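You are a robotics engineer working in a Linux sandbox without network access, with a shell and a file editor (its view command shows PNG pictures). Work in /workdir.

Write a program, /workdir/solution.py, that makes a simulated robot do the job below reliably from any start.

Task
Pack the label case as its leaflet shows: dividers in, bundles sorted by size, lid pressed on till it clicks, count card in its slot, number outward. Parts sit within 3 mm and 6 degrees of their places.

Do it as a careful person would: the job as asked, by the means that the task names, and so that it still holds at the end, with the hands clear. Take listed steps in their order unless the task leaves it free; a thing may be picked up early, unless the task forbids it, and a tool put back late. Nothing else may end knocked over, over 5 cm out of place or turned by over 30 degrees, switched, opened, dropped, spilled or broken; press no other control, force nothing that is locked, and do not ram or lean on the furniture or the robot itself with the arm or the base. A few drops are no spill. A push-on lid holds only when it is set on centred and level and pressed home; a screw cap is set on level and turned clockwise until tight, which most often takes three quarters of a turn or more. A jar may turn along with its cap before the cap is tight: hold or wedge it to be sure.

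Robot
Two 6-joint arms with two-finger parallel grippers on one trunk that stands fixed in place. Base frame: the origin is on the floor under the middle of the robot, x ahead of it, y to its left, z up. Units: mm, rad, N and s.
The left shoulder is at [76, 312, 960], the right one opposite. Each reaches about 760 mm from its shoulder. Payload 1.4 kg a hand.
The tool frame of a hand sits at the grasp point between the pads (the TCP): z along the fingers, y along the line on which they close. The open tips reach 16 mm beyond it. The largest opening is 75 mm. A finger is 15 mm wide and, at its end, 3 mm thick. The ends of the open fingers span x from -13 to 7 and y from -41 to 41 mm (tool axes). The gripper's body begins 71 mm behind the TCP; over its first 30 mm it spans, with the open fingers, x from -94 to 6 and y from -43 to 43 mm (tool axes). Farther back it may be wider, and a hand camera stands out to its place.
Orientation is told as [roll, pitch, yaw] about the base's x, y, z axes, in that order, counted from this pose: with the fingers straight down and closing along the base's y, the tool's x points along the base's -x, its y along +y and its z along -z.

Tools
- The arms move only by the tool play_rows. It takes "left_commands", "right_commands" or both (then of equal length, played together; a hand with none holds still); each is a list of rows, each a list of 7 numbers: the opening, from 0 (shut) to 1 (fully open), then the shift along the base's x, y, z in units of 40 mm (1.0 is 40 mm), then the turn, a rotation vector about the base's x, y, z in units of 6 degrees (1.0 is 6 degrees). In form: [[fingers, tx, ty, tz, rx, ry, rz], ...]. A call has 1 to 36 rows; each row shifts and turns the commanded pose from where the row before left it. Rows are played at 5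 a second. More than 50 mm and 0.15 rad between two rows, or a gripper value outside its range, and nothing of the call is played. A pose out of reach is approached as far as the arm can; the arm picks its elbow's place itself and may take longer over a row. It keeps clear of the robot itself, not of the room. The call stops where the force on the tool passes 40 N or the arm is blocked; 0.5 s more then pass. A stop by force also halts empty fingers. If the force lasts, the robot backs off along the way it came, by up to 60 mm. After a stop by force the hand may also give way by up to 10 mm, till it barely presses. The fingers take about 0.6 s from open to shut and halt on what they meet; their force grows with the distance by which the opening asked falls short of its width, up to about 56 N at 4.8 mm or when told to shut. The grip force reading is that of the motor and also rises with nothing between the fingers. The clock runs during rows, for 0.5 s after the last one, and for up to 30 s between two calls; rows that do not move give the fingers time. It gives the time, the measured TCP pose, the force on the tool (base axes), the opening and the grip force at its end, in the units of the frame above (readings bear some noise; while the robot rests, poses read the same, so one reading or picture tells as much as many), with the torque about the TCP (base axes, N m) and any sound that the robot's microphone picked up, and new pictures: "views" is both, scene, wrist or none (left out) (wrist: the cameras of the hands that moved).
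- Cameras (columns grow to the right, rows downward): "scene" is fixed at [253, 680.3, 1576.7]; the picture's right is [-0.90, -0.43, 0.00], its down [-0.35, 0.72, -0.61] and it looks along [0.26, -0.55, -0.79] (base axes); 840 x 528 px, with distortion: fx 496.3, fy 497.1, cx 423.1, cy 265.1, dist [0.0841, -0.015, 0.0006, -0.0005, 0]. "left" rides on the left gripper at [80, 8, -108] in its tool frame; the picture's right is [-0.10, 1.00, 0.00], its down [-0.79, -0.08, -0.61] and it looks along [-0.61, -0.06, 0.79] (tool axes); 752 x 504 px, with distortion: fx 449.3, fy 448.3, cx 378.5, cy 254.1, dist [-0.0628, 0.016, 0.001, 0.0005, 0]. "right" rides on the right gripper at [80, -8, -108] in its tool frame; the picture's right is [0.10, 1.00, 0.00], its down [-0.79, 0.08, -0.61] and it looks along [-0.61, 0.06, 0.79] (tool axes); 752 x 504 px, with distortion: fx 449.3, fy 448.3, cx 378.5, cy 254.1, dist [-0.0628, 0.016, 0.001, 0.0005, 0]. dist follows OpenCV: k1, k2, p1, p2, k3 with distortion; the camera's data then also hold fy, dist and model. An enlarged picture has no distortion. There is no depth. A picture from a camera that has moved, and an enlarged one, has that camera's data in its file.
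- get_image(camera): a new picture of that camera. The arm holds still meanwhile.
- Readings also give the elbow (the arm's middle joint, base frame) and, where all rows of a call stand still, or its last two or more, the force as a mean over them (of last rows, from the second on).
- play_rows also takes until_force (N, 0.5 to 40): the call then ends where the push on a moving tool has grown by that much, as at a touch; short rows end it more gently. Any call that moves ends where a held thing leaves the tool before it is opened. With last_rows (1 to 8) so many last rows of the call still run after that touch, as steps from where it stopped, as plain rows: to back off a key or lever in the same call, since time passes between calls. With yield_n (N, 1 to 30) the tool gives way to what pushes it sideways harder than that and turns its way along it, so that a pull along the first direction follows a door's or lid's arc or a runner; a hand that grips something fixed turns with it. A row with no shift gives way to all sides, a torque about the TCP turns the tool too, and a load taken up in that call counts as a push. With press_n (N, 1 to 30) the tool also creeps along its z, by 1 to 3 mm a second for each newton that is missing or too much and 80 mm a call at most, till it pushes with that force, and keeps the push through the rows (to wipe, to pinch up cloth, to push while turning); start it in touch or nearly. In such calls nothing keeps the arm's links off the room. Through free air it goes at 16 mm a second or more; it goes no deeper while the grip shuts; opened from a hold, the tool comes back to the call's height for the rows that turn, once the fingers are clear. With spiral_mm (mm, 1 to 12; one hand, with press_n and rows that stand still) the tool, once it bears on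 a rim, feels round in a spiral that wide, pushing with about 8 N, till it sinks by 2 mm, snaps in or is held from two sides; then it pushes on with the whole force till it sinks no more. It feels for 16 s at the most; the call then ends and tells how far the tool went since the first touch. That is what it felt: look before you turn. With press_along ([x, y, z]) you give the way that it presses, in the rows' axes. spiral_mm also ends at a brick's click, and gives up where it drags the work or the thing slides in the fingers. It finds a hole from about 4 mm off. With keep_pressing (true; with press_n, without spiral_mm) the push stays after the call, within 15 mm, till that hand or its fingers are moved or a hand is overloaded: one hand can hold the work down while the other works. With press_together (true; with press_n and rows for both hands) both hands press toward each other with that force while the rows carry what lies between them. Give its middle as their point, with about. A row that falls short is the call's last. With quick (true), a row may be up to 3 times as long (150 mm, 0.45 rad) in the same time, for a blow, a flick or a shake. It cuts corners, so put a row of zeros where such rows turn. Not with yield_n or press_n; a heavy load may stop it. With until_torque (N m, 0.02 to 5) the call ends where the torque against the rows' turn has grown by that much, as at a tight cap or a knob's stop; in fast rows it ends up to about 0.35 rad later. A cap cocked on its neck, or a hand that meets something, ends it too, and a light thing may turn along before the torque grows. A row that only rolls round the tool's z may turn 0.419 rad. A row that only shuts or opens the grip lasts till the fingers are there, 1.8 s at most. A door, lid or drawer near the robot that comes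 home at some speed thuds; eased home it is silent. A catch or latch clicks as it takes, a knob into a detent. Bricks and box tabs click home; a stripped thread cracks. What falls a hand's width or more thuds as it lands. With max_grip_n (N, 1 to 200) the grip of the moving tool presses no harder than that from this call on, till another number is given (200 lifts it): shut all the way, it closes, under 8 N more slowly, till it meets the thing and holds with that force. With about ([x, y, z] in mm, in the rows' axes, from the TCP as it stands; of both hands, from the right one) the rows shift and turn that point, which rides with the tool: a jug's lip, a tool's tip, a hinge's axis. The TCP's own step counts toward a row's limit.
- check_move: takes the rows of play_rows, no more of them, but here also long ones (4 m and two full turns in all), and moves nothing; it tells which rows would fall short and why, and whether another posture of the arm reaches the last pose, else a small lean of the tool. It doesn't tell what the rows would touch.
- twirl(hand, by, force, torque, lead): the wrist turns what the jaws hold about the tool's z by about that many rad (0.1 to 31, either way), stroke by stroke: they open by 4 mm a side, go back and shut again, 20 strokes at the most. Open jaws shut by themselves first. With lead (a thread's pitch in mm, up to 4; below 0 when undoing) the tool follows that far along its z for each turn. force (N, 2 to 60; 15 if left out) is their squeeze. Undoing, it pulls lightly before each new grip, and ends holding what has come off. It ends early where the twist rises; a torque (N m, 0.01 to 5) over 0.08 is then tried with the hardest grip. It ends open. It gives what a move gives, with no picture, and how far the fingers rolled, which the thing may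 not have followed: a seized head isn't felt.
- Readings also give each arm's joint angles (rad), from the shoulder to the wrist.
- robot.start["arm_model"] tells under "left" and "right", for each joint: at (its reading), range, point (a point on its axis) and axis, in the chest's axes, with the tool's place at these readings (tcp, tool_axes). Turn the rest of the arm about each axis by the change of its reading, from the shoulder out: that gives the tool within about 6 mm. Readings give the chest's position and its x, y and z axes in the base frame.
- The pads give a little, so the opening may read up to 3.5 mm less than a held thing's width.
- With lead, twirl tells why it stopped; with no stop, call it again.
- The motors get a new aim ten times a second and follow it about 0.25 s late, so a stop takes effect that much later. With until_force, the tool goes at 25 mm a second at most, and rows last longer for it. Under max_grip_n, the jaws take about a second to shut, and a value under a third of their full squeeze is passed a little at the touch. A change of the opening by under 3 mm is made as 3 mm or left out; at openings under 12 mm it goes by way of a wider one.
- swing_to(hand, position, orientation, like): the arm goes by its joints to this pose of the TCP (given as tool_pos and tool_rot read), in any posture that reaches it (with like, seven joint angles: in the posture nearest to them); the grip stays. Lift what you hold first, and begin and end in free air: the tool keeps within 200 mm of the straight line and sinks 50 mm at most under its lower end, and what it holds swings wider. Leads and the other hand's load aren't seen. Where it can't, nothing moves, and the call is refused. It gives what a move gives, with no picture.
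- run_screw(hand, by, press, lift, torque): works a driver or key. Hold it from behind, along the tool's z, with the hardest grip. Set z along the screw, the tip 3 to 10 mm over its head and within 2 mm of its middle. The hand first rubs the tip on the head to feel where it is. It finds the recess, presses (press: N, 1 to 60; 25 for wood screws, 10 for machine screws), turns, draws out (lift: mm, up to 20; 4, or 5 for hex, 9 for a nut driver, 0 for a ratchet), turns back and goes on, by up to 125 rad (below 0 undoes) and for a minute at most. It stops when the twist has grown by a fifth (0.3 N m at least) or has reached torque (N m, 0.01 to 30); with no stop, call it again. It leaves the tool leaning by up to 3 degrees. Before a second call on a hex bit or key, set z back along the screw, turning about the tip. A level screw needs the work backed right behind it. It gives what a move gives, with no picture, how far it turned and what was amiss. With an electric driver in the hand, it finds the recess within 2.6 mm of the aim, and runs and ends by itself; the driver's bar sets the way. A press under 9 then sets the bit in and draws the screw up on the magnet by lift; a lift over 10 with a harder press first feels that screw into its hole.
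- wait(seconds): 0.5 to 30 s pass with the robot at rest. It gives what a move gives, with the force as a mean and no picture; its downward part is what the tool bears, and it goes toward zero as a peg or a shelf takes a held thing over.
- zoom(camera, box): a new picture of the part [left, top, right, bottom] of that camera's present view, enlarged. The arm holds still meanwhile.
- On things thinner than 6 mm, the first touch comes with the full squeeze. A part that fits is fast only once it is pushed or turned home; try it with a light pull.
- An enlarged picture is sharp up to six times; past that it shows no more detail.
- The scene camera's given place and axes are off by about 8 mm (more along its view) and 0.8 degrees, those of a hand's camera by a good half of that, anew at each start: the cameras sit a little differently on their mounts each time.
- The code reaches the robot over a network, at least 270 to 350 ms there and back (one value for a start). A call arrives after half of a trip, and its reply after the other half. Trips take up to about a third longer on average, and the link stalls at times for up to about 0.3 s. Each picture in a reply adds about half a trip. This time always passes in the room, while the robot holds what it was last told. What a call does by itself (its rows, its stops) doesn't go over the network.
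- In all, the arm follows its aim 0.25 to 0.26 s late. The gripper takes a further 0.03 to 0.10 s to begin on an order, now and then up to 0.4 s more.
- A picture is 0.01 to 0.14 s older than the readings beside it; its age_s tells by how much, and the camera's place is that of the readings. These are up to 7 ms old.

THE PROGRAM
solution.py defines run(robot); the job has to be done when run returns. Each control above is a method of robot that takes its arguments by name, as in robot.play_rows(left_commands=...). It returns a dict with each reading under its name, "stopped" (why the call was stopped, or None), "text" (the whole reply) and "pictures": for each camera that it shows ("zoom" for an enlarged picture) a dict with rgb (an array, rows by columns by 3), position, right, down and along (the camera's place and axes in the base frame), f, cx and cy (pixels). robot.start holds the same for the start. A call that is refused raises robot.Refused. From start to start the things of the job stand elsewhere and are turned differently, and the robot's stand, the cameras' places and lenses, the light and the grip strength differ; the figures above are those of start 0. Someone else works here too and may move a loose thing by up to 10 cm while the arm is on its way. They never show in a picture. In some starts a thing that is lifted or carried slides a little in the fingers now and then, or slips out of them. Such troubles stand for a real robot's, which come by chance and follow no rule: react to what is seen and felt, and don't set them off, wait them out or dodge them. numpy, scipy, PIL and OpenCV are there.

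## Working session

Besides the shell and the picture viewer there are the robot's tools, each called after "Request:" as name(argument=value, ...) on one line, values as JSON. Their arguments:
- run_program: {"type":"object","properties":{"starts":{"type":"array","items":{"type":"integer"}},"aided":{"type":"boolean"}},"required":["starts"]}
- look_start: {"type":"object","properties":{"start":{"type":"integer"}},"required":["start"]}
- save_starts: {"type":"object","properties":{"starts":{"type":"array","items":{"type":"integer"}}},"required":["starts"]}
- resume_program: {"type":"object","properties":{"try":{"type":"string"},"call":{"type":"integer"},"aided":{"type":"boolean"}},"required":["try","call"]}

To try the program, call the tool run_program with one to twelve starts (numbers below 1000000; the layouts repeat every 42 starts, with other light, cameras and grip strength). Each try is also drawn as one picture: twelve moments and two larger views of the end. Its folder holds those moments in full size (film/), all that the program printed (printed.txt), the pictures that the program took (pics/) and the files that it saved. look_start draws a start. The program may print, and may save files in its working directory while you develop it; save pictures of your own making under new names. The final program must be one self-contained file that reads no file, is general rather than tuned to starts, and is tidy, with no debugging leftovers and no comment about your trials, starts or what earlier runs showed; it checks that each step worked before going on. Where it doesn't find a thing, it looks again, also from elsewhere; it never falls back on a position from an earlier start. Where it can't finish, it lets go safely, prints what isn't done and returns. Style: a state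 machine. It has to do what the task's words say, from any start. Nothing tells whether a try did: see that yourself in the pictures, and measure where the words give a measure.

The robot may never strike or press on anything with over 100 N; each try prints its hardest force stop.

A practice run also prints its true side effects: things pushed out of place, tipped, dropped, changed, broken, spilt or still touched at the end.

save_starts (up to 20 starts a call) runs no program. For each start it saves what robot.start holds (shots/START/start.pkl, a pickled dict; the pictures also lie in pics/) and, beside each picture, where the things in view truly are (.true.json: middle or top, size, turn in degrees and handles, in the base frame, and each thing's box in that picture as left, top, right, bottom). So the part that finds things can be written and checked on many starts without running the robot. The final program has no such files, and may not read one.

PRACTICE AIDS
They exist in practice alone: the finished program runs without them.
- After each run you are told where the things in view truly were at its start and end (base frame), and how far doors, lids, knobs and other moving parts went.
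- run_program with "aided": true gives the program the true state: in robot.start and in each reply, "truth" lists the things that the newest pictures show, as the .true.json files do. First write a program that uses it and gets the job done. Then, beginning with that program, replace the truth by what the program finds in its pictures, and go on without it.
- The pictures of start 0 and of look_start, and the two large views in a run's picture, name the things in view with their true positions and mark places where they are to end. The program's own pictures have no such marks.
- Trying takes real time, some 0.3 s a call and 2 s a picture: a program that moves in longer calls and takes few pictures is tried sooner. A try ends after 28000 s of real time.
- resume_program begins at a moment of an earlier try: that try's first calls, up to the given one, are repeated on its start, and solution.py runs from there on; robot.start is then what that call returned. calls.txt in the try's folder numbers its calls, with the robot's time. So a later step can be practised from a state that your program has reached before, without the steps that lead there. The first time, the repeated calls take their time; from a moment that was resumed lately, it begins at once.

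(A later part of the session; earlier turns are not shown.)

```bash
cd /workdir && cat dev/src/40_arm.py dev/src/50_workplace.py
```

```text
# --------------------------------------------------------------------------------------- arms

JOINTS = ((Z, (0, 0, 0)), (Y, (20, 0, 0)), (Y, (0, 0, 264)), (Y, (-60, 0, 245)), (X, (0, 0, 74)), (Z, (0, 0, 0)))
WRIST_TO_TCP = np.array([44, 0, 166.3])
STRAIGHT_ELBOW = np.arctan2(60, 245)
JOINT_LOW = np.array([-1.9, -1.5, STRAIGHT_ELBOW + 0.25, -1.53, -1.53, -2.05])
JOINT_HIGH = np.array([1.9, 2.05, 3.05, 1.53, 1.53, 2.05])
FINGERS_DOWN = pose(axes=np.diag([-1, 1, -1]))
WIDE_OPEN = 75.0
# Points on the gripper's body and on the camera, in tool axes.
HAND_BULK = np.array([*itertools.product((-95, -44, 7), (-45, 45), (-71, -101, -150)),
                      *((x, y, z) for x, z in ((88, -102), (102, -120), (86, -132)) for y in (-19, -6, 6, 19))], float)
# Balls (tool axes; x, y, z, radius) that the robot keeps off the edge of its slab (arm's axes; x, z).
HAND_BALLS = np.array([[89, 0, -128, 35], [-85, 34, -59, 30], [-85, -34, -59, 30], [-22, 0, -50, 65]])
SLAB_EDGE = (74, -107)
PLAY = spread(0.8, 0.003)
# Likely size of an arm's errors: of its stand, joint offsets, joint sag per mm of lever, of its tool.
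ERROR_SPREAD = np.r_[30, 30, 10, 0.005, 0.005, 0.06, [0.04] * 6, [1e-4] * 6, 2, 2, 2, [0.006] * 3]


def link_frames(joints):
    frames = [np.eye(4)]
    for k, (axis, offset) in enumerate(JOINTS):
        frames.append(frames[-1] @ pose(offset) @ turn(axis, joints[..., k]))
    return np.stack(frames[1:], -3)


def tool_at(joints):
    return link_frames(joints)[..., -1, :, :] @ pose(WRIST_TO_TCP)


def joints_at(tool):
    """Joint angles for a tool pose in the arm's own frame; out of reach, the elbow comes out straight."""
    upper, fore, last = (length(np.array(offset)) for _, offset in JOINTS[2:5])
    x, y, z = np.moveaxis(apply(tool, -WRIST_TO_TCP), -1, 0)
    swing = np.arctan2(y, x)
    axes = turn(Z, -swing) @ tool
    pitch = np.arctan2(axes[..., 0, 2], axes[..., 2, 2]) % (2 * np.pi)
    out, up = np.hypot(x, y) - JOINTS[1][1][0] - last * np.sin(pitch), z - last * np.cos(pitch)
    bend = np.arccos(np.clip((out ** 2 + up ** 2 - upper ** 2 - fore ** 2) / (2 * upper * fore), -1, 1))
    shoulder = np.arctan2(out, up) - np.arctan2(fore * np.sin(bend), upper + fore * np.cos(bend))
    elbow = bend + STRAIGHT_ELBOW
    return np.stack([swing, shoulder, elbow, pitch - shoulder - elbow, -np.arcsin(np.clip(axes[..., 1, 2], -1, 1)),
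                     np.arctan2(axes[..., 1, 0], axes[..., 1, 1])], -1)


def joint_errors(errors, joints):
    frames = link_frames(joints)
    axes = np.einsum("...kij,kj->...ki", frames[..., :3, :3], np.array([axis for axis, _ in JOINTS]))
    hand = apply(frames[..., -1, :, :], 66 * Z)
    levers = np.cross(axes, hand[..., None, :] - frames[..., :3, 3])[..., 2]
    return errors[..., 6:12] - errors[..., 12:18] * levers


def true_tool(errors, joints):
    stand, tool = nudged(np.eye(4), errors[..., :6]), nudged(np.eye(4), errors[..., 18:])
    return stand @ tool_at(joints + joint_errors(errors, joints)) @ tool


class Arm:
    """One arm: turns true poses in the board frame into rows, and learns its errors from its camera."""

    def __init__(self, robot, side):
        self.robot, self.side, self.outward = robot, side, 1 if side == "left" else -1
        points = robot.start["arm_model"][side]["point"]
        self.foot = pose(np.add(robot.start["chest position"], [*points[0][:2], points[1][2]]))
        self.stand = self.foot
        self.errors, self.error_covariance, self.slack = np.zeros(24), np.diag(ERROR_SPREAD ** 2), np.eye(4)
        self.prior, self.sightings, self.located = (self.errors, np.diag(ERROR_SPREAD ** -2)), [], False
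        self.opening = WIDE_OPEN
        self.note(robot.start)
        self.command = self.reading
        self.mount = inverse(self.reading) @ View(robot.start["pictures"][side]).pose
        self.mount_fits = [Fit(inverse(self.mount), np.linalg.inv(spread(7, 0.004)), 1.0, 0)]

    def note(self, reply):
        self.reply, self.width = reply, reply[self.side + "_grip_width"]
        axes = Rotation.from_euler("xyz", reply[self.side + "_tool_rot"]).as_matrix()
        self.reading = pose(reply[self.side + "_tool_pos"], axes) @ FINGERS_DOWN

    @property
    def joints(self):
        return joints_at(inverse(self.foot) @ self.reading)

    @property
    def tool(self):
        return self.tool_for(self.joints)

    @property
    def robot_frame(self):
        return self.stand @ nudged(np.eye(4), self.errors[:6] * (1, 1, 1, 0, 0, 0)) @ inverse(self.foot)

    def tool_for(self, joints):
        return self.stand @ true_tool(self.errors, joints) @ self.slack

    def joints_for(self, tool):
        """The joint readings that give a true pose; one that is too far is drawn in, so that the elbow stays bent."""
        stand, end = self.stand @ nudged(np.eye(4), self.errors[:6]), nudged(np.eye(4), self.errors[18:]) @ self.slack
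        true = joints_at(inverse(stand) @ tool @ inverse(end))
        joints = true - joint_errors(self.errors, true - self.errors[6:12])
        return joints + np.maximum(JOINT_LOW[2] + 0.01 - joints[..., 2:3], 0) * (0, -0.5, 1, -0.5, 0, 0)

    def leeway(self, tool):
        """How far a pose is from a joint's limit, in rad, or from the robot's own body, in units of 100 mm."""
        joints = self.joints_for(tool)
        bulk, balls = (apply(tool_at(joints), points) for points in (HAND_BULK, HAND_BALLS[:, :3]))
        from_foot = np.maximum(bulk[..., 0] - 75, np.abs(bulk[..., 1]) - 55)
        from_slab = length(np.maximum(balls[..., ::2] - SLAB_EDGE, 0)) - HAND_BALLS[:, 3]
        return np.concatenate([joints - JOINT_LOW, JOINT_HIGH - joints, from_foot / 100, from_slab / 100], -1).min(-1)

    def within_reach(self, tool):
        return self.tool_for(np.clip(self.joints_for(tool), JOINT_LOW + 0.01, JOINT_HIGH - 0.01))

    def falls_short(self, tool):
        return length((self.within_reach(tool) - tool)[:3, 3]) > 1.5

    def camera_slopes(self, joints):
        trials = self.errors + np.r_[np.zeros((1, 24)), 1e-3 * np.diag(ERROR_SPREAD)]
        cameras = self.stand @ true_tool(trials, joints[..., None, :]) @ self.mount
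        changes = difference(cameras[..., 1:, :, :], cameras[..., :1, :, :])
        return cameras[..., 0, :, :], np.swapaxes(changes, -1, -2) / (1e-3 * ERROR_SPREAD)

    def camera_covariance(self):
        slopes = self.camera_slopes(self.joints)[1]
        return slopes @ self.error_covariance @ slopes.T + PLAY

    def view_of(self, picture):
        view = View(picture)
        self.reading = view.pose @ self.mount_fits[0].pose
        if self.width > WIDE_OPEN - 0.3 and len(self.mount_fits) < 6:
            self.learn_mount(view)
        view.pose = self.tool @ self.mount
        view.hide_hand(self.tool, self.width)
        return view

    def look(self):
        return self.view_of(self.robot.get_image(camera=self.side)["pictures"][self.side])

    def learn_mount(self, view):
        """Finds where the camera sits on the hand from the outline of the open fingers."""
        nominal, view.pose = self.mount_fits[0].pose, np.eye(4)
        fit = fit_pose(view, lambda tool: finger_probes(view, tool, WIDE_OPEN), nominal, spread(7, 0.004), 70)
        if fit.share > 0.55:
            self.mount_fits.append(fit)
            self.mount = inverse(merged(self.mount_fits).pose)

    def learn(self, fit):
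        """Refits the arm's errors to the camera poses measured so far."""
        weight, (assumed, stiffness), self.located = loosened(fit, PLAY).information, self.prior, True
        self.sightings.append((self.joints, fit.pose, weight))
        joints, cameras, weights = map(np.array, zip(*self.sightings))
        crowding = (length(joints - joints[:, None]) < 0.08).sum(1)
        for attempt in range(3):
            expected, slopes = self.camera_slopes(joints)
            misses = difference(cameras, expected)
            trust = 1 / crowding / (1 + attempt * np.einsum("ni,nij,nj->n", misses, weights, misses) / 50)
            weighted = trust[:, None, None] * np.swapaxes(slopes, 1, 2) @ weights
            self.error_covariance = np.linalg.inv((weighted @ slopes).sum(0) + stiffness)
            pull = np.einsum("nij,nj->i", weighted, misses) - stiffness @ (self.errors - assumed)
            self.errors = self.errors + self.error_covariance @ pull
        tool = self.stand @ true_tool(self.errors, self.joints)
        camera = nudged(tool @ self.mount, PLAY @ weight @ difference(fit.pose, tool @ self.mount))
        self.slack = inverse(tool) @ camera @ inverse(self.mount)

    def doubt_stand(self):
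        """Keeps what has been learnt, except just where the arm stands: the board may have been dragged."""
        self.error_covariance[:6, :6] += spread((5, 5, 0), (0, 0, 0.012))
        self.prior, self.sightings = (self.errors, np.linalg.inv(self.error_covariance)), []

    @property
    def lag(self):
        return difference(self.reading, self.command)

    def play(self, steps, **options):
        """Plays steps of the commanded pose; False if the robot stopped short."""
        rows = np.c_[np.full(len(steps), self.opening / WIDE_OPEN), steps / np.repeat([40, np.radians(6)], 3)].tolist()
        for first in range(0, len(rows), 36):
            self.note(self.robot.play_rows(**{self.side + "_commands": rows[first:first + 36]}, **options))
            if self.reply["stopped"]:
                self.command = self.reading
                return False
        self.command = functools.reduce(nudged, steps, self.command)
        return True

    def move(self, *tools, pace=30.0, touching=False, **options):
        """Takes the tool through true poses, at so many mm a row; in free air, its lag is learnt as well."""
        path = np.r_[[self.command], self.foot @ tool_at(self.joints_for(np.array(tools)))]
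        legs = difference(path[1:], path[:-1])
        counts = 1 + np.maximum(length(legs[:, :3]) / pace, length(legs[:, 3:]) / 0.14).astype(int)
        arrived = self.play(np.repeat(legs / counts[:, None], counts, 0), **options)
        if not touching:
            self.command = nudged(self.command, self.lag * (0.25 if length(self.lag[:3]) < 5 else 1))
        return arrived

    def set_fingers(self, opening, **options):
        self.opening = min(opening, WIDE_OPEN)
        self.play(np.zeros((2, 6)), **options)


# ---------------------------------------------------------------------------------- workplace

WORK_AREA = np.array([[-330, -440], [150, 400]])


def settled(thing, where, level):
    """The pose in which the thing lies flat on a level, on the face that is lowest now."""
    up = where[:3, np.abs(where[2, :3]).argmax()]
    axis = np.cross(up * np.sign(up[2]), Z)
    flat = nudged(where, np.r_[0, 0, 0, axis / np.sinc(np.arcsin(length(axis)) / np.pi)])
    flat[2, 3] = level + thing.reach(flat)
    return flat


def confined(thing, where):
    """The pose itself, or if it has a plate standing in a holder, the very pose that the holder allows."""
    stands = pose([(*middle, thing.half[2]) for middle in HOLDERS])[:, None] @ turn(Z, [np.pi / 2, -np.pi / 2])
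    for stand in stands.reshape(-1, 4, 4):
        miss = difference(where, stand)
        if thing.kind in PLATES and length(miss[:3]) < 4 and length(miss[3:]) < 0.07:
            return stand
    return where


class Workplace:
    """What is known of the things on the bench, kept up to date from the hand cameras."""

    def __init__(self):
        self.board, self.case, self.robot = (Thing(kind, pose()) for kind in ("board", "case", "robot"))
        self.things, self.case_seen = [], False
        self.held = self.in_hand = self.as_gripped = None

    def others(self, thing=None):
        return [t for t in [self.board, self.case, self.robot] + self.things if t is not thing]

    def in_case(self, thing):
        x, y, _ = apply(inverse(self.case.pose), thing.middle)
        return thing is not self.held and -60 < x < 32 and abs(y) < 149

    def level_under(self, thing):
        if self.in_case(thing):
            return LEDGE if thing.kind == "lid" else FLOOR
        return 0 if BOARD_X[0] < thing.middle[0] < BOARD_X[1] and abs(thing.middle[1]) < BOARD_Y[1] else BENCH

    def observe(self, arm):
        """Takes a picture, and finds its camera, the case and what the hand holds."""
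        view = arm.look()
        if not arm.located:
            found = find_case(view, "station")
            if not found:
                return view
            arm.learn(found[1])
        self.robot.pose = arm.robot_frame
        if self.held:
            self.held.pose = arm.tool @ self.in_hand
        self.place_camera(arm, view)
        if self.held:
            self.find_held(arm, view)
        return view

    def place_camera(self, arm, view):
        expected, covariance = arm.tool @ arm.mount, 4 * arm.camera_covariance()
        doubt = np.trace(covariance[:3, :3]) ** 0.5 / 200 + np.trace(covariance[3:, 3:]) ** 0.5
        radius = np.clip(view.lens[0, 0] * doubt, 15, 40)
        lever = np.c_[np.r_[X, 0, 0, 0], np.r_[Y, 0, 0, 0], np.r_[np.cross(Z, expected[:3, 3] - self.case.middle), Z]]
        drift = lever @ np.diag([1.5, 1.5, 0.01]) ** 2 @ lever.T
        for allowed, reach in ((covariance, radius), (covariance + spread(10, 0.04), 70)):
            by_board = fit_camera(view, self.board, self.others(self.board), expected, allowed, reach)
            by_case = fit_camera(view, self.case, self.others(self.case), expected, allowed + 4 * drift, reach + 5)
            self.case_seen = by_case.share > 0.5 and by_case.count > 25
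            fits = [loosened(by_case, drift)] * self.case_seen + [by_board] * (by_board.share > 0.45 and by_board.count > 30)
            if fits:
                arm.learn(merged(fits))
                break
        view.pose = arm.tool @ arm.mount
        if self.case_seen:
            self.move_case(view.pose @ inverse(by_case.pose) @ self.case.pose, view.eye)
        elif by_case.count > 50:
            contents = [Thing(t.kind, inverse(self.case.pose) @ t.pose) for t in self.things if self.in_case(t)]
            found = find_case(view, "case", contents)
            if found:
                self.move_case(view.pose @ inverse(found[1].pose), view.eye)
                self.case_seen = True

    def move_case(self, where, eye):
        """Moves the case with its contents, keeping the part of it that is near the eye as it was seen."""
        near = pose(np.clip(apply(inverse(where), eye)[1], -140, 140) * Y)
        change = levelled(where @ near) @ inverse(self.case.pose @ near)
        for thing in [t for t in self.things if self.in_case(t)] + [self.case]:
            thing.pose = change @ thing.pose

    def find_held(self, arm, view):
        tool, others = arm.tool, self.others(self.held)
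        firm, slid = (fit_thing(view, self.held.kind, tool @ self.as_gripped, others, spread(shift, angle, tool), radius)
                      for shift, angle, radius in ((0.3, (0.007, 0.003, 0.007), 6), ((3, 0.3, 3), (0.01, 0.1, 0.01), 25)))
        if slid.share > max(firm.share + (0.4 if self.held.kind in PLATES else 0.05), 0.5):
            self.as_gripped, firm = inverse(tool) @ slid.pose, slid
        self.in_hand, self.held.pose = inverse(tool) @ firm.pose, firm.pose

    def fit_resting(self, view, kind, guess, others, radius=12):
        """Fits a thing that lies somewhere; if lying flat on what is under it matches about as well, it is held to that."""
        thing = Thing(kind, guess)
        shift, angle = ((0.8, 2, 2), 0.06) if self.in_case(thing) else ((6, 6, 3), 0.03 if kind == "lid" else 0.15)
        best = fit_thing(view, kind, guess, others, spread(shift, angle), radius)
        least = best.share - (0.3 if kind == "divider" else 0.15)
        for where in (guess, best.pose):
            flat = settled(thing, where, self.level_under(thing))
            change = difference(flat, where)
            if length(change[3:]) < 0.125 and abs(change[2]) < 6:
                flat[:3, 3] = view.on_level(view.project(where[:3, 3]), flat[2, 3])
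                fit = fit_thing(view, kind, flat, others, spread(np.minimum(shift, (3, 3, 0.1)), (0.005, 0.005, angle)), 8)
                if fit.share > max(least, 0.45):
                    best, least = fit, fit.share
        return best

    def find_again(self, view, thing):
        """Whether the thing is about where it was, which updates its pose; None if it doesn't show."""
        fit = self.fit_resting(view, thing.kind, thing.pose, self.others(thing))
        if fit.count < 25:
            return None
        if fit.share > 0.45:
            change, lengthwise = difference(fit.pose, thing.pose), thing.pose[:3, 0]
            end_on = abs(apply(inverse(thing.pose), view.eye)[1]) < 0.3 * length(view.eye - thing.middle)
            if thing.kind in PLATES and end_on:
                change[:3] -= lengthwise * (lengthwise @ change[:3])
            thing.pose = confined(thing, nudged(thing.pose, change))
            self.find_print(view, thing)
        return fit.share > 0.45

    def find_print(self, view, thing):
        """Turns a thing's pose over if its print shows on the other side than believed."""
        if thing.kind in SIZES + ("card",):
            axis, flip = (1, Z) if thing.kind == "card" else (2, X)
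            printed = shows_print(view, thing, axis, self.others(thing))
            if printed is not None:
                thing.print_seen = True
                if printed != (apply(inverse(thing.pose), view.eye)[axis] > 0):
                    thing.pose = thing.pose @ turn(flip, np.pi)

    def take_stock(self, view, sought=None):
        """Forgets the things that are gone from a view, and adds those that are new in it."""
        for thing in list(self.things):
            in_range = length(thing.middle - view.eye) < 400 and view.shows(view.project(thing.middle))
            if in_range and not thing.packed and self.find_again(view, thing) is False:
                self.things.remove(thing)
        for middle, kind in itertools.product(HOLDERS, ("card", "divider")):
            guess = pose((*middle, SHAPES[kind][0].half[2])) @ turn(Z, np.pi / 2)
            if length(guess[:3, 3] - view.eye) < 400:
                self.add_best(view, kind, [guess])
        self.add_patches(view, BUNDLES + (UNKNOWN,) + (sought,) * (sought in PLATES and self.lacks(sought)))
        if self.lacks("lid"):
            bare = self.unexplained(view, *set(COLOURS) - {"mat", "wood"}) & ~self.unexplained(view, "mat")
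            self.add_best(view, "lid", match_lid(view, bare))

    def add_patches(self, view, kinds=BUNDLES):
        """Adds the things that show as patches of their colour where none is known; returns them."""
        known = len(self.things)
        for kind in kinds:
            material = SHAPES[kind][-1].material
            for pixel, _ in blobs(view.materials[material] & self.unexplained(view, material), 60)[:12]:
                spot = view.on_level(pixel, 10)
                near = length(spot - view.eye) < 450 and (np.clip(spot[:2], *WORK_AREA) == spot[:2]).all()
                if near and self.unexplained(view, material)[int(pixel[1]), int(pixel[0])]:
                    self.add_best(view, kind, match_patch(view, kind, pixel, 10))
        return self.things[known:]

    def unread(self):
        """The bundles on their sides whose print hasn't been looked for."""
        return [t for t in self.things if t.kind in SIZES + (UNKNOWN,) and not t.print_seen and abs(t.pose[2, 2]) < 0.75]

    def lacks(self, kind):
        return sum(t.kind == kind for t in self.things) < sum(step.kind == kind for step in STEPS)

    def unexplained(self, view, *materials):
        """The pixels where nothing known would show one of these materials."""
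        mask = np.ones(view.free.shape, np.uint8)
        for thing in self.others():
            for b in SHAPES[thing.kind]:
                if b.material in materials:
                    edges = np.linspace(*np.swapaxes(BOX_EDGES, 0, 1), 2 + int(b.half.max() / 20)).reshape(-1, 3)
                    pixels = view.project(apply(thing.pose @ b.pose, edges * (b.half + 2)))
                    cv2.fillConvexPoly(mask, cv2.convexHull(np.clip(pixels, -9999, 9999).astype(np.int32)), 0)
        return mask > 0

    def add_best(self, view, kind, guesses):
        fits = [self.fit_resting(view, kind, g, self.others()) for g in guesses if not self.taken(g)]
        fits = [f for f in fits if f.share > 0.55 and f.count > 25 and not self.taken(f.pose)]
        if fits:
            thing = Thing(kind, None)
            thing.pose = confined(thing, max(fits, key=lambda f: f.share).pose)
            self.things.append(thing)
            self.find_print(view, thing)

    def taken(self, where):
        return any(length(t.middle - where[:3, 3]) < 12 for t in self.things if t.kind != "lid")
```

```bash
cd /workdir && cat dev/src/60_planning.py
```

```text
# ----------------------------------------------------------------------------------- planning

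TIP_CORNERS = np.array([[6, 0, 15.5], [-5.2, 0, 15.2]])
PAD, PAD_TO_CAMERA = np.array([0.4, 0, 11]), np.array([0.56, 0, -0.83])
# For each kind: how far its top is gripped, and how far above its place it may be let go.
GRIP_DEPTH = dict.fromkeys(SIZES, 7.0) | dict(divider=9.0, card=13.0, lid=13.0, case=7.0)
RELEASE_HEIGHT = dict.fromkeys(SIZES, 11.0) | dict(divider=6.0, card=4.0, lid=0.0)
# Where things with a handle are taken: the middle of its top, and its width.
HANDLES = dict(lid=((0, 0, 35.6), 56.0), case=((0, 141.8, RIM), 3.25))
RELAY_COST, EDGE_GRIP_COST, FAIR_COST = 3.0, 5.0, 5.5
EASY_REACH, CRUISE_HEIGHT = 620.0, 62.0
# By how much the pads may be askew to a thing that they close on, when it can't be reached squarely.
SKEWS = (0, -0.1, 0.1, -0.2, 0.2, -0.28, 0.28, -0.35, 0.35)

Plan = namedtuple("Plan", "arm thing grip approach width gap target deed cost")


@functools.lru_cache
def hand_points(opening):
    """Points on the fingers, the body and the camera of a hand, in its tool axes."""
    points = []
    for z, count in ((15.5, 4), (10, 3), (4, 3), (-3, 3), (-12, 4), (-24, 4), (-38, 5), (-55, 5)):
        thickness = np.interp(z, FINGER[:5, 2], FINGER[:5, 1])
        across = np.linspace(-5.2 - 0.9 * (15.5 - z), 6, count)
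        sides = [s * min(opening / 2 + t, 46) for s in (-1, 1) for t in (0, thickness)]
        points += itertools.product(across, sides, [z])
    points += itertools.product((-94, -70, -45, 6), np.linspace(-43, 43, 7), [-71])
    return np.r_[points + [(65, 0, -114), (40, 0, -120)], HAND_BULK]


def surroundings(robot_frame):
    """Boxes to keep out of: the feet of the arms, and the bench away from the board."""
    own = [box("case", (-20, 120), (y - 70, y + 70), (0, 1100)) for y in (-300, 300)]
    bench = [box("case", (205, 500), (-700, 700), (BENCH, 300)), box("case", (-160, 205), (-700, -362), (BENCH, 50)),
             box("case", (-300, 205), (-700, -420), (BENCH, 90)), box("case", (-300, 205), (400, 700), (BENCH, 110))]
    return [b._replace(pose=robot_frame @ b.pose) for b in own] + bench


class Relief:
    """A height map of boxes, grown by several margins, for telling how much room a pose leaves."""
    MARGINS, ORIGIN = (12, 7, 4, 2, 1), np.array([-700, -700])

    def __init__(self, boxes):
        heights, self.layers = np.full((1050, 1400), BENCH, np.float32), {}
        for corners in sorted((apply(b.pose, CORNERS * b.half) for b in boxes), key=lambda c: c[:, 2].max()):
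            cells = (corners[:, :2] - self.ORIGIN)[:, ::-1].round().astype(np.int32)
            cv2.fillConvexPoly(heights, cv2.convexHull(cells), float(corners[:, 2].max()))
        for margin in range(1, max(self.MARGINS) + 1):
            heights = cv2.dilate(heights, cv2.getStructuringElement((cv2.MORPH_RECT, cv2.MORPH_CROSS)[margin % 2], (3, 3)))
            if margin in self.MARGINS:
                self.layers[margin] = heights + margin

    def cells(self, points):
        index = np.moveaxis((points[..., :2] - self.ORIGIN + 0.5).astype(int), -1, 0)
        return np.ravel_multi_index(index, self.layers[1].shape, mode="clip")

    def lift(self, poses, points, floor):
        """For each pose, how far it has to rise for the points to keep the widest margin, and above a floor."""
        placed = apply(poses, points)
        heights = np.maximum(self.layers[max(self.MARGINS)].ravel()[self.cells(placed)], floor)
        return np.maximum((heights - placed[..., 2]).max(1), 0)

    def room(self, poses, points):
        """For each pose, the widest margin that the points keep when carried there."""
        found = np.zeros(len(poses))
        for part in np.array_split(np.arange(len(poses)), 1 + len(poses) // 2000):
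            placed = apply(poses[part], points)
            cells, z = self.cells(placed), placed[..., 2]
            for margin in self.MARGINS:
                clear = (z > self.layers[margin].ravel()[cells]).all(1)
                found[part[clear]] = margin
                part, cells, z = part[~clear], cells[~clear], z[~clear]
        return found

    def free_spots(self, count):
        """The middles of the widest empty patches of the board."""
        distance = cv2.distanceTransform((np.abs(self.layers[1] - 1) < 0.5).astype(np.uint8), cv2.DIST_L2, 5)
        for _ in range(count):
            _, widest, _, at = cv2.minMaxLoc(distance)
            if widest > 27:
                cv2.circle(distance, at, 55, 0, -1)
                yield self.ORIGIN + at[::-1]


@functools.lru_cache
def grips_on(kind):
    """The grips to choose from: tool poses in the thing's axes, widths, and whether each can serve to pack it."""
    half, flips = Thing(kind, None).half, turn(Z, [0, np.pi])[:, None]
    top, width = HANDLES.get(kind, (half * Z, 2 * half[1]))
    found = []
    for way, width in [(np.eye(4), width)] + [(turn(Z, np.pi / 2), 2 * half[0])] * (kind == "divider"):
        tools = (flips @ way @ turn(Y, np.radians(np.arange(-54, 46, 3))) @ FINGERS_DOWN @ pose(-PAD)).reshape(-1, 4, 4)
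        tools[:, 2, 3] -= GRIP_DEPTH[kind] + apply(tools, TIP_CORNERS)[..., 2].min(1)
        found += [(tool, width, True) for tool in pose(top) @ tools]
    if kind in SIZES:
        for way, width in ((turn(Z, np.pi / 2), 2 * half[0]), (np.eye(4), 2 * half[1]), (turn(X, np.pi / 2), 2 * half[2])):
            tools = way @ flips @ turn(Y, np.radians(np.arange(0, 360, 10))) @ FINGERS_DOWN @ pose(-PAD - 3 * Z)
            found += [(tool, width, False) for tool in tools.reshape(-1, 4, 4)]
    return tuple(map(np.array, zip(*found)))


def backed_off(tool, distance):
    """The tool raised as steeply as the plane of its pads allows."""
    closing = tool[..., :3, 1]
    up = Z - closing * closing[..., 2:]
    return pose(distance * up / np.maximum(length(up), 0.1)[..., None]) @ tool


class Planner:
    """Chooses grips, set-down places, viewpoints and paths among the things as they now lie."""

    def __init__(self, place, arms, without=(), shunned=()):
        self.place, self.arms, self.shunned = place, arms, shunned
        boxes = [b._replace(pose=t.pose @ b.pose) for t in place.others() if t not in without for b in SHAPES[t.kind]]
        self.relief = Relief(boxes + surroundings(place.robot.pose))

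    def strain(self, arm, tools, openings):
        """How awkward each tool pose is for an arm: leaning, near a joint's limit, hemmed in, or like one that failed."""
        shape, tools = tools.shape[:-2], tools.reshape(-1, 4, 4)
        openings, costs = np.broadcast_to(openings, shape).ravel(), np.full(len(tools), np.inf)
        index = np.flatnonzero((tools[:, 2, 2] < -0.55) & (np.abs(tools[:, 2, 1]) < 0.65))
        if len(index):
            leeway = np.minimum(arm.leeway(tools[index]), arm.leeway(backed_off(tools[index], 35)))
            index, leeway = index[leeway > 0.06], leeway[leeway > 0.06]
            costs[index] = np.arccos(np.minimum(-tools[index, 2, 2], 1)) ** 2 + 3 * np.maximum(0.25 - leeway, 0)
        for opening in np.unique(openings[index]):
            same = index[openings[index] == opening]
            room = np.minimum(*(self.relief.room(backed_off(tools[same], up), hand_points(opening)) for up in (0, 12)))
            costs[same] += np.where(room > 0, 1.5 / np.maximum(room, 1), np.inf)
        for tool in self.shunned:
            costs += 2 * (np.abs(tools - tool) < (0.2, 0.2, 0.2, 20)).all((1, 2))
        return costs.reshape(shape)

    def picks(self, arm, thing, poses):
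        """For each pose and grip: the least cost of picking up, with the tool pose and finger gap that give it."""
        grips, widths, _ = grips_on(thing.kind)
        thin = thing.kind in PLATES
        skews = SKEWS if thin else SKEWS[:7] if thing.kind in SIZES and len(poses) == 1 else SKEWS[:1]
        pivot, axes = pose((thing.half[2] - GRIP_DEPTH[thing.kind] / 2) * Z), np.cross(grips[:, :3, 1], Z)
        ways = [(skew, gap, pivot @ turn(skew * axes) @ inverse(pivot) @ grips) for skew in skews for gap in (7.0, 3.5)]
        costs = np.array([self.strain(arm, poses[:, None] @ tools, widths + 2 * gap) + 60 * skew ** 2 + 2 / gap
                          for skew, gap, tools in ways])
        return costs.min(0) + EDGE_GRIP_COST * thin * (widths > 10), costs.argmin(0), ways

    def puts(self, arm, thing, poses, final):
        """For each pose and grip: the least cost of setting down, with the pose in which the thing is let go."""
        grips, widths, packs = grips_on(thing.kind)
        thin = thing.kind in PLATES
        tips = np.array((0, -0.07, 0.07, -0.14, 0.14) if thin else (0,) if final else (0, -0.25, 0.25, -0.5, 0.5))
        if thin:
            foot = pose(-thing.half[2] * Z)
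            targets = poses @ (foot @ turn(X, tips) @ inverse(foot))[:, None]
        else:
            targets = poses @ turn(X, tips)[:, None]
            targets[..., 2, 3] += thing.reach(targets) - thing.reach(poses)
        tools = pose(final * RELEASE_HEIGHT[thing.kind] * Z) @ targets[:, :, None] @ grips
        costs = self.strain(arm, tools, np.maximum(widths + 5, 13)) + ((200 if thin else 4) * tips ** 2)[:, None, None]
        costs += (thin + final) * 2 * np.maximum(0.6 - tools[..., 2, :3] @ PAD_TO_CAMERA, 0)
        costs[..., final & ~packs] = np.inf
        return costs.min(0), targets[costs.argmin(0), np.arange(len(poses))[:, None]]

    def resting_places(self, thing, step, count):
        """The poses in which a thing could be set down on its way: plates in an empty holder or slot, bundles on the board."""
        if thing.kind in PLATES:
            stands = [pose((*middle, thing.half[2])) @ turn(Z, np.pi / 2) for middle, kind in HOLDERS.items()
                      if thing.kind in (kind, "card")]
            stands += [self.place.case.pose @ STEPS[1].goal] * (step is STEPS[0])
            return np.array([stand @ turned for stand in stands if not self.place.taken(stand) for turned in turn(Z, [0, np.pi])])
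        upright = thing.pose[2, 2] > 0.75
        spots = list(self.relief.free_spots(count if upright else count // 2)) * (thing.kind != "lid")
        turns = turn(Z, np.radians(np.arange(0, 360, 20)))[:, None] @ turn(X, [0] if upright else [0, np.pi / 2, -np.pi / 2])
        return np.array([pose((*spot, thing.reach(turned))) @ turned for spot in spots for turned in turns.reshape(-1, 4, 4)])

    def transfer(self, thing, step, relays):
        """The first move of the cheapest way to pack a thing, with so many places to choose from for setting it down on the way."""
        grips, widths, _ = grips_on(thing.kind)
        goals = self.place.case.pose @ step.goal @ thing.twins()
        rests = self.resting_places(thing, step, relays) if relays else []
        ahead = {arm: self.puts(arm, thing, goals, True) for arm in self.arms}
        if len(rests):
            packing, setting = ahead, {arm: self.puts(arm, thing, rests, False) for arm in self.arms}
            taking = {arm: self.picks(arm, thing, rests)[0] for arm in self.arms}
            for _ in range(2):
                onward = RELAY_COST + np.min([(taking[arm] + ahead[arm][0].min(0)).min(1) for arm in self.arms], 0)
                ahead = {arm: (np.r_[packing[arm][0], setting[arm][0] + onward[:, None]],
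                               np.r_[packing[arm][1], setting[arm][1]]) for arm in self.arms}
        plans = []
        for arm, (costs, targets) in ahead.items():
            picking, chosen, ways = self.picks(arm, thing, thing.pose[None])
            node, grip = np.unravel_index((picking + costs).argmin(), costs.shape)
            _, gap, tools = ways[chosen[0, grip]]
            final = node < len(goals)
            target = (inverse(self.place.case.pose) if final else np.eye(4)) @ targets[node, grip]
            plans.append(Plan(arm, thing, grips[grip], tools[grip], widths[grip], gap, target, "pack" if final else "relay",
                              picking[0, grip] + costs[node, grip]))
        return min(plans, key=lambda plan: plan.cost)

    def slide(self, thing, body, poses, costs):
        """The cheapest plan for sliding a body to one of several poses, by a thing that is part of it."""
        outline, steps = body.outline() * (1, 1, 0) + (10 - body.middle[2]) * Z, difference(poses, body.pose)
        for share in (0.25, 0.5, 0.75, 1):
            costs = np.where(self.relief.room(nudged(body.pose, share * steps), outline) >= 2, costs, np.inf)
        grips, widths, _ = grips_on(thing.kind)
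        targets, plans = poses @ inverse(body.pose) @ thing.pose, []
        for arm in self.arms:
            picking, chosen, ways = self.picks(arm, thing, thing.pose[None])
            total = picking + self.strain(arm, targets[:, None] @ grips, widths + 14) + costs[:, None]
            node, grip = np.unravel_index(total.argmin(), total.shape)
            plans.append(Plan(arm, thing, grips[grip], grips[grip], widths[grip], ways[chosen[0, grip]][1], targets[node],
                              "slide", total[node, grip]))
        return min(plans, key=lambda plan: plan.cost)

    def stretch(self, cases):
        """How far beyond its easy reach the arm beside the holders would find the farther divider's place."""
        return np.maximum(length((apply(cases, DIVIDER_Y[0] * Y) - self.arms[0].stand[:3, 3])[..., :2]) - EASY_REACH, 0)

    def lid_aside(self, lid):
        """A plan for making way for the case, with the lid's handle out of the line of sight to the dividers."""
        spots = list(itertools.product(range(-166, -120, 3), range(-90, 91, 10), [lid.middle[2]]))
        poses = pose(spots) @ turn(Z, np.pi * (lid.pose[0, 0] < 0))
        return self.slide(lid, lid, poses, poses[:, 0, 3] / 5 + np.abs(poses[:, 1, 3] + 30) / 20)

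    def case_nearer(self):
        poses = pose([(x, y, 0) for x in range(-81, 1, 3) for y in range(0, 61, 10)])
        return self.slide(self.place.case, self.place.case, poses, self.stretch(pose(25 * X) @ poses) / 5 + length(poses[:, :2, 3]) / 50)

    def case_for_card(self, lid, card):
        """A plan for putting the closed case where the card's slot is easy to reach."""
        spots = list(itertools.product(range(-120, 1, 30), range(-30, 61, 30), [0]))
        turns = np.radians([-20, -10, 0, 10])
        poses = (pose(spots)[:, None] @ turn(Z, turns)).reshape(-1, 4, 4)
        costs = np.min([(self.picks(arm, card, card.pose[None])[0] + self.puts(arm, card, poses @ STEPS[-1].goal, True)[0]).min(1)
                        for arm in self.arms], 0)
        return self.slide(lid, self.place.case, poses, np.minimum(costs, 20) + length(poses[:, :2, 3]) / 300 + np.abs(poses[:, 0, 1]))

    def case_home(self, lid):
        poses = pose(np.arange(-30, 1, 10)[:, None] * X)
        return self.slide(lid, self.place.case, poses, length(poses[:, :2, 3]) / 40)

    def viewpoint(self, arms, spot, sight, distance=290):
        """An arm and a tool pose that show a spot above the fingertips, as nearly along sight as can be."""
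        turns = turn(Z, np.radians(np.arange(-105, 106, 15)))[:, None] @ turn(Y, np.radians(np.arange(-35, 31, 5)))
        found = []
        for arm in arms:
            ahead = arm.mount[:3, :3] @ [0, -0.25, 0.968]
            tools = pose(spot) @ turns.reshape(-1, 4, 4) @ FINGERS_DOWN @ pose(-arm.mount[:3, 3] - distance * ahead)
            costs = self.strain(arm, tools, WIDE_OPEN) - 6 * tools[:, :3, :3] @ ahead @ sight / length(sight) - tools[:, 1, 1]
            found.append((costs.min(), arm, tools[costs.argmin()]))
        cost, arm, tool = min(found, key=lambda f: f[0])
        return (arm, tool) if np.isfinite(cost) else None

    def path(self, arm, goal):
        """Tool poses that lead up, across and down to a goal, high enough to clear even things that have been moved."""
        points, held = hand_points(round(max(arm.width, arm.opening))), self.place.held
        if held:
            points = np.r_[points, apply(self.place.in_hand, held.outline())]
        ends, found = arm.joints_for(np.array([arm.tool, goal])), []
        count = 3 + int(max(np.ptp(ends, axis=0).max() / 0.12, length(goal[:3, 3] - arm.tool[:3, 3]) / 30))
        shares = np.linspace(0, 1, 3 * count - 2)
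        floor = CRUISE_HEIGHT if length((goal - arm.tool)[:2, 3]) > 25 else BENCH
        for ahead in (0, 40, -40, 90):
            tools = arm.tool_for(np.linspace(*ends, len(shares)))
            tools[:, 0, 3] += ahead * np.sin(np.pi * shares)
            tools[:, 2, 3] = np.linspace(arm.tool[2, 3], goal[2, 3], len(shares))
            for _ in range(3):
                lifts = np.pad(self.relief.lift(arm.within_reach(tools), points, floor), 5)
                heights = tools[:, 2, 3] + np.lib.stride_tricks.sliding_window_view(lifts, 11).max(1)
                tools[:, 2, 3] = np.minimum(np.maximum.accumulate(heights), np.maximum.accumulate(heights[::-1])[::-1])
            tools = arm.within_reach(tools)
            cost = tools[:, 2, 3].max() + abs(ahead) / 4 + 50 * self.relief.lift(tools, points, BENCH).max()
            found.append((cost - 2000 * min(arm.leeway(tools).min(), 0), tools[::3]))
        return [*min(found, key=lambda f: f[0])[1], goal]
```

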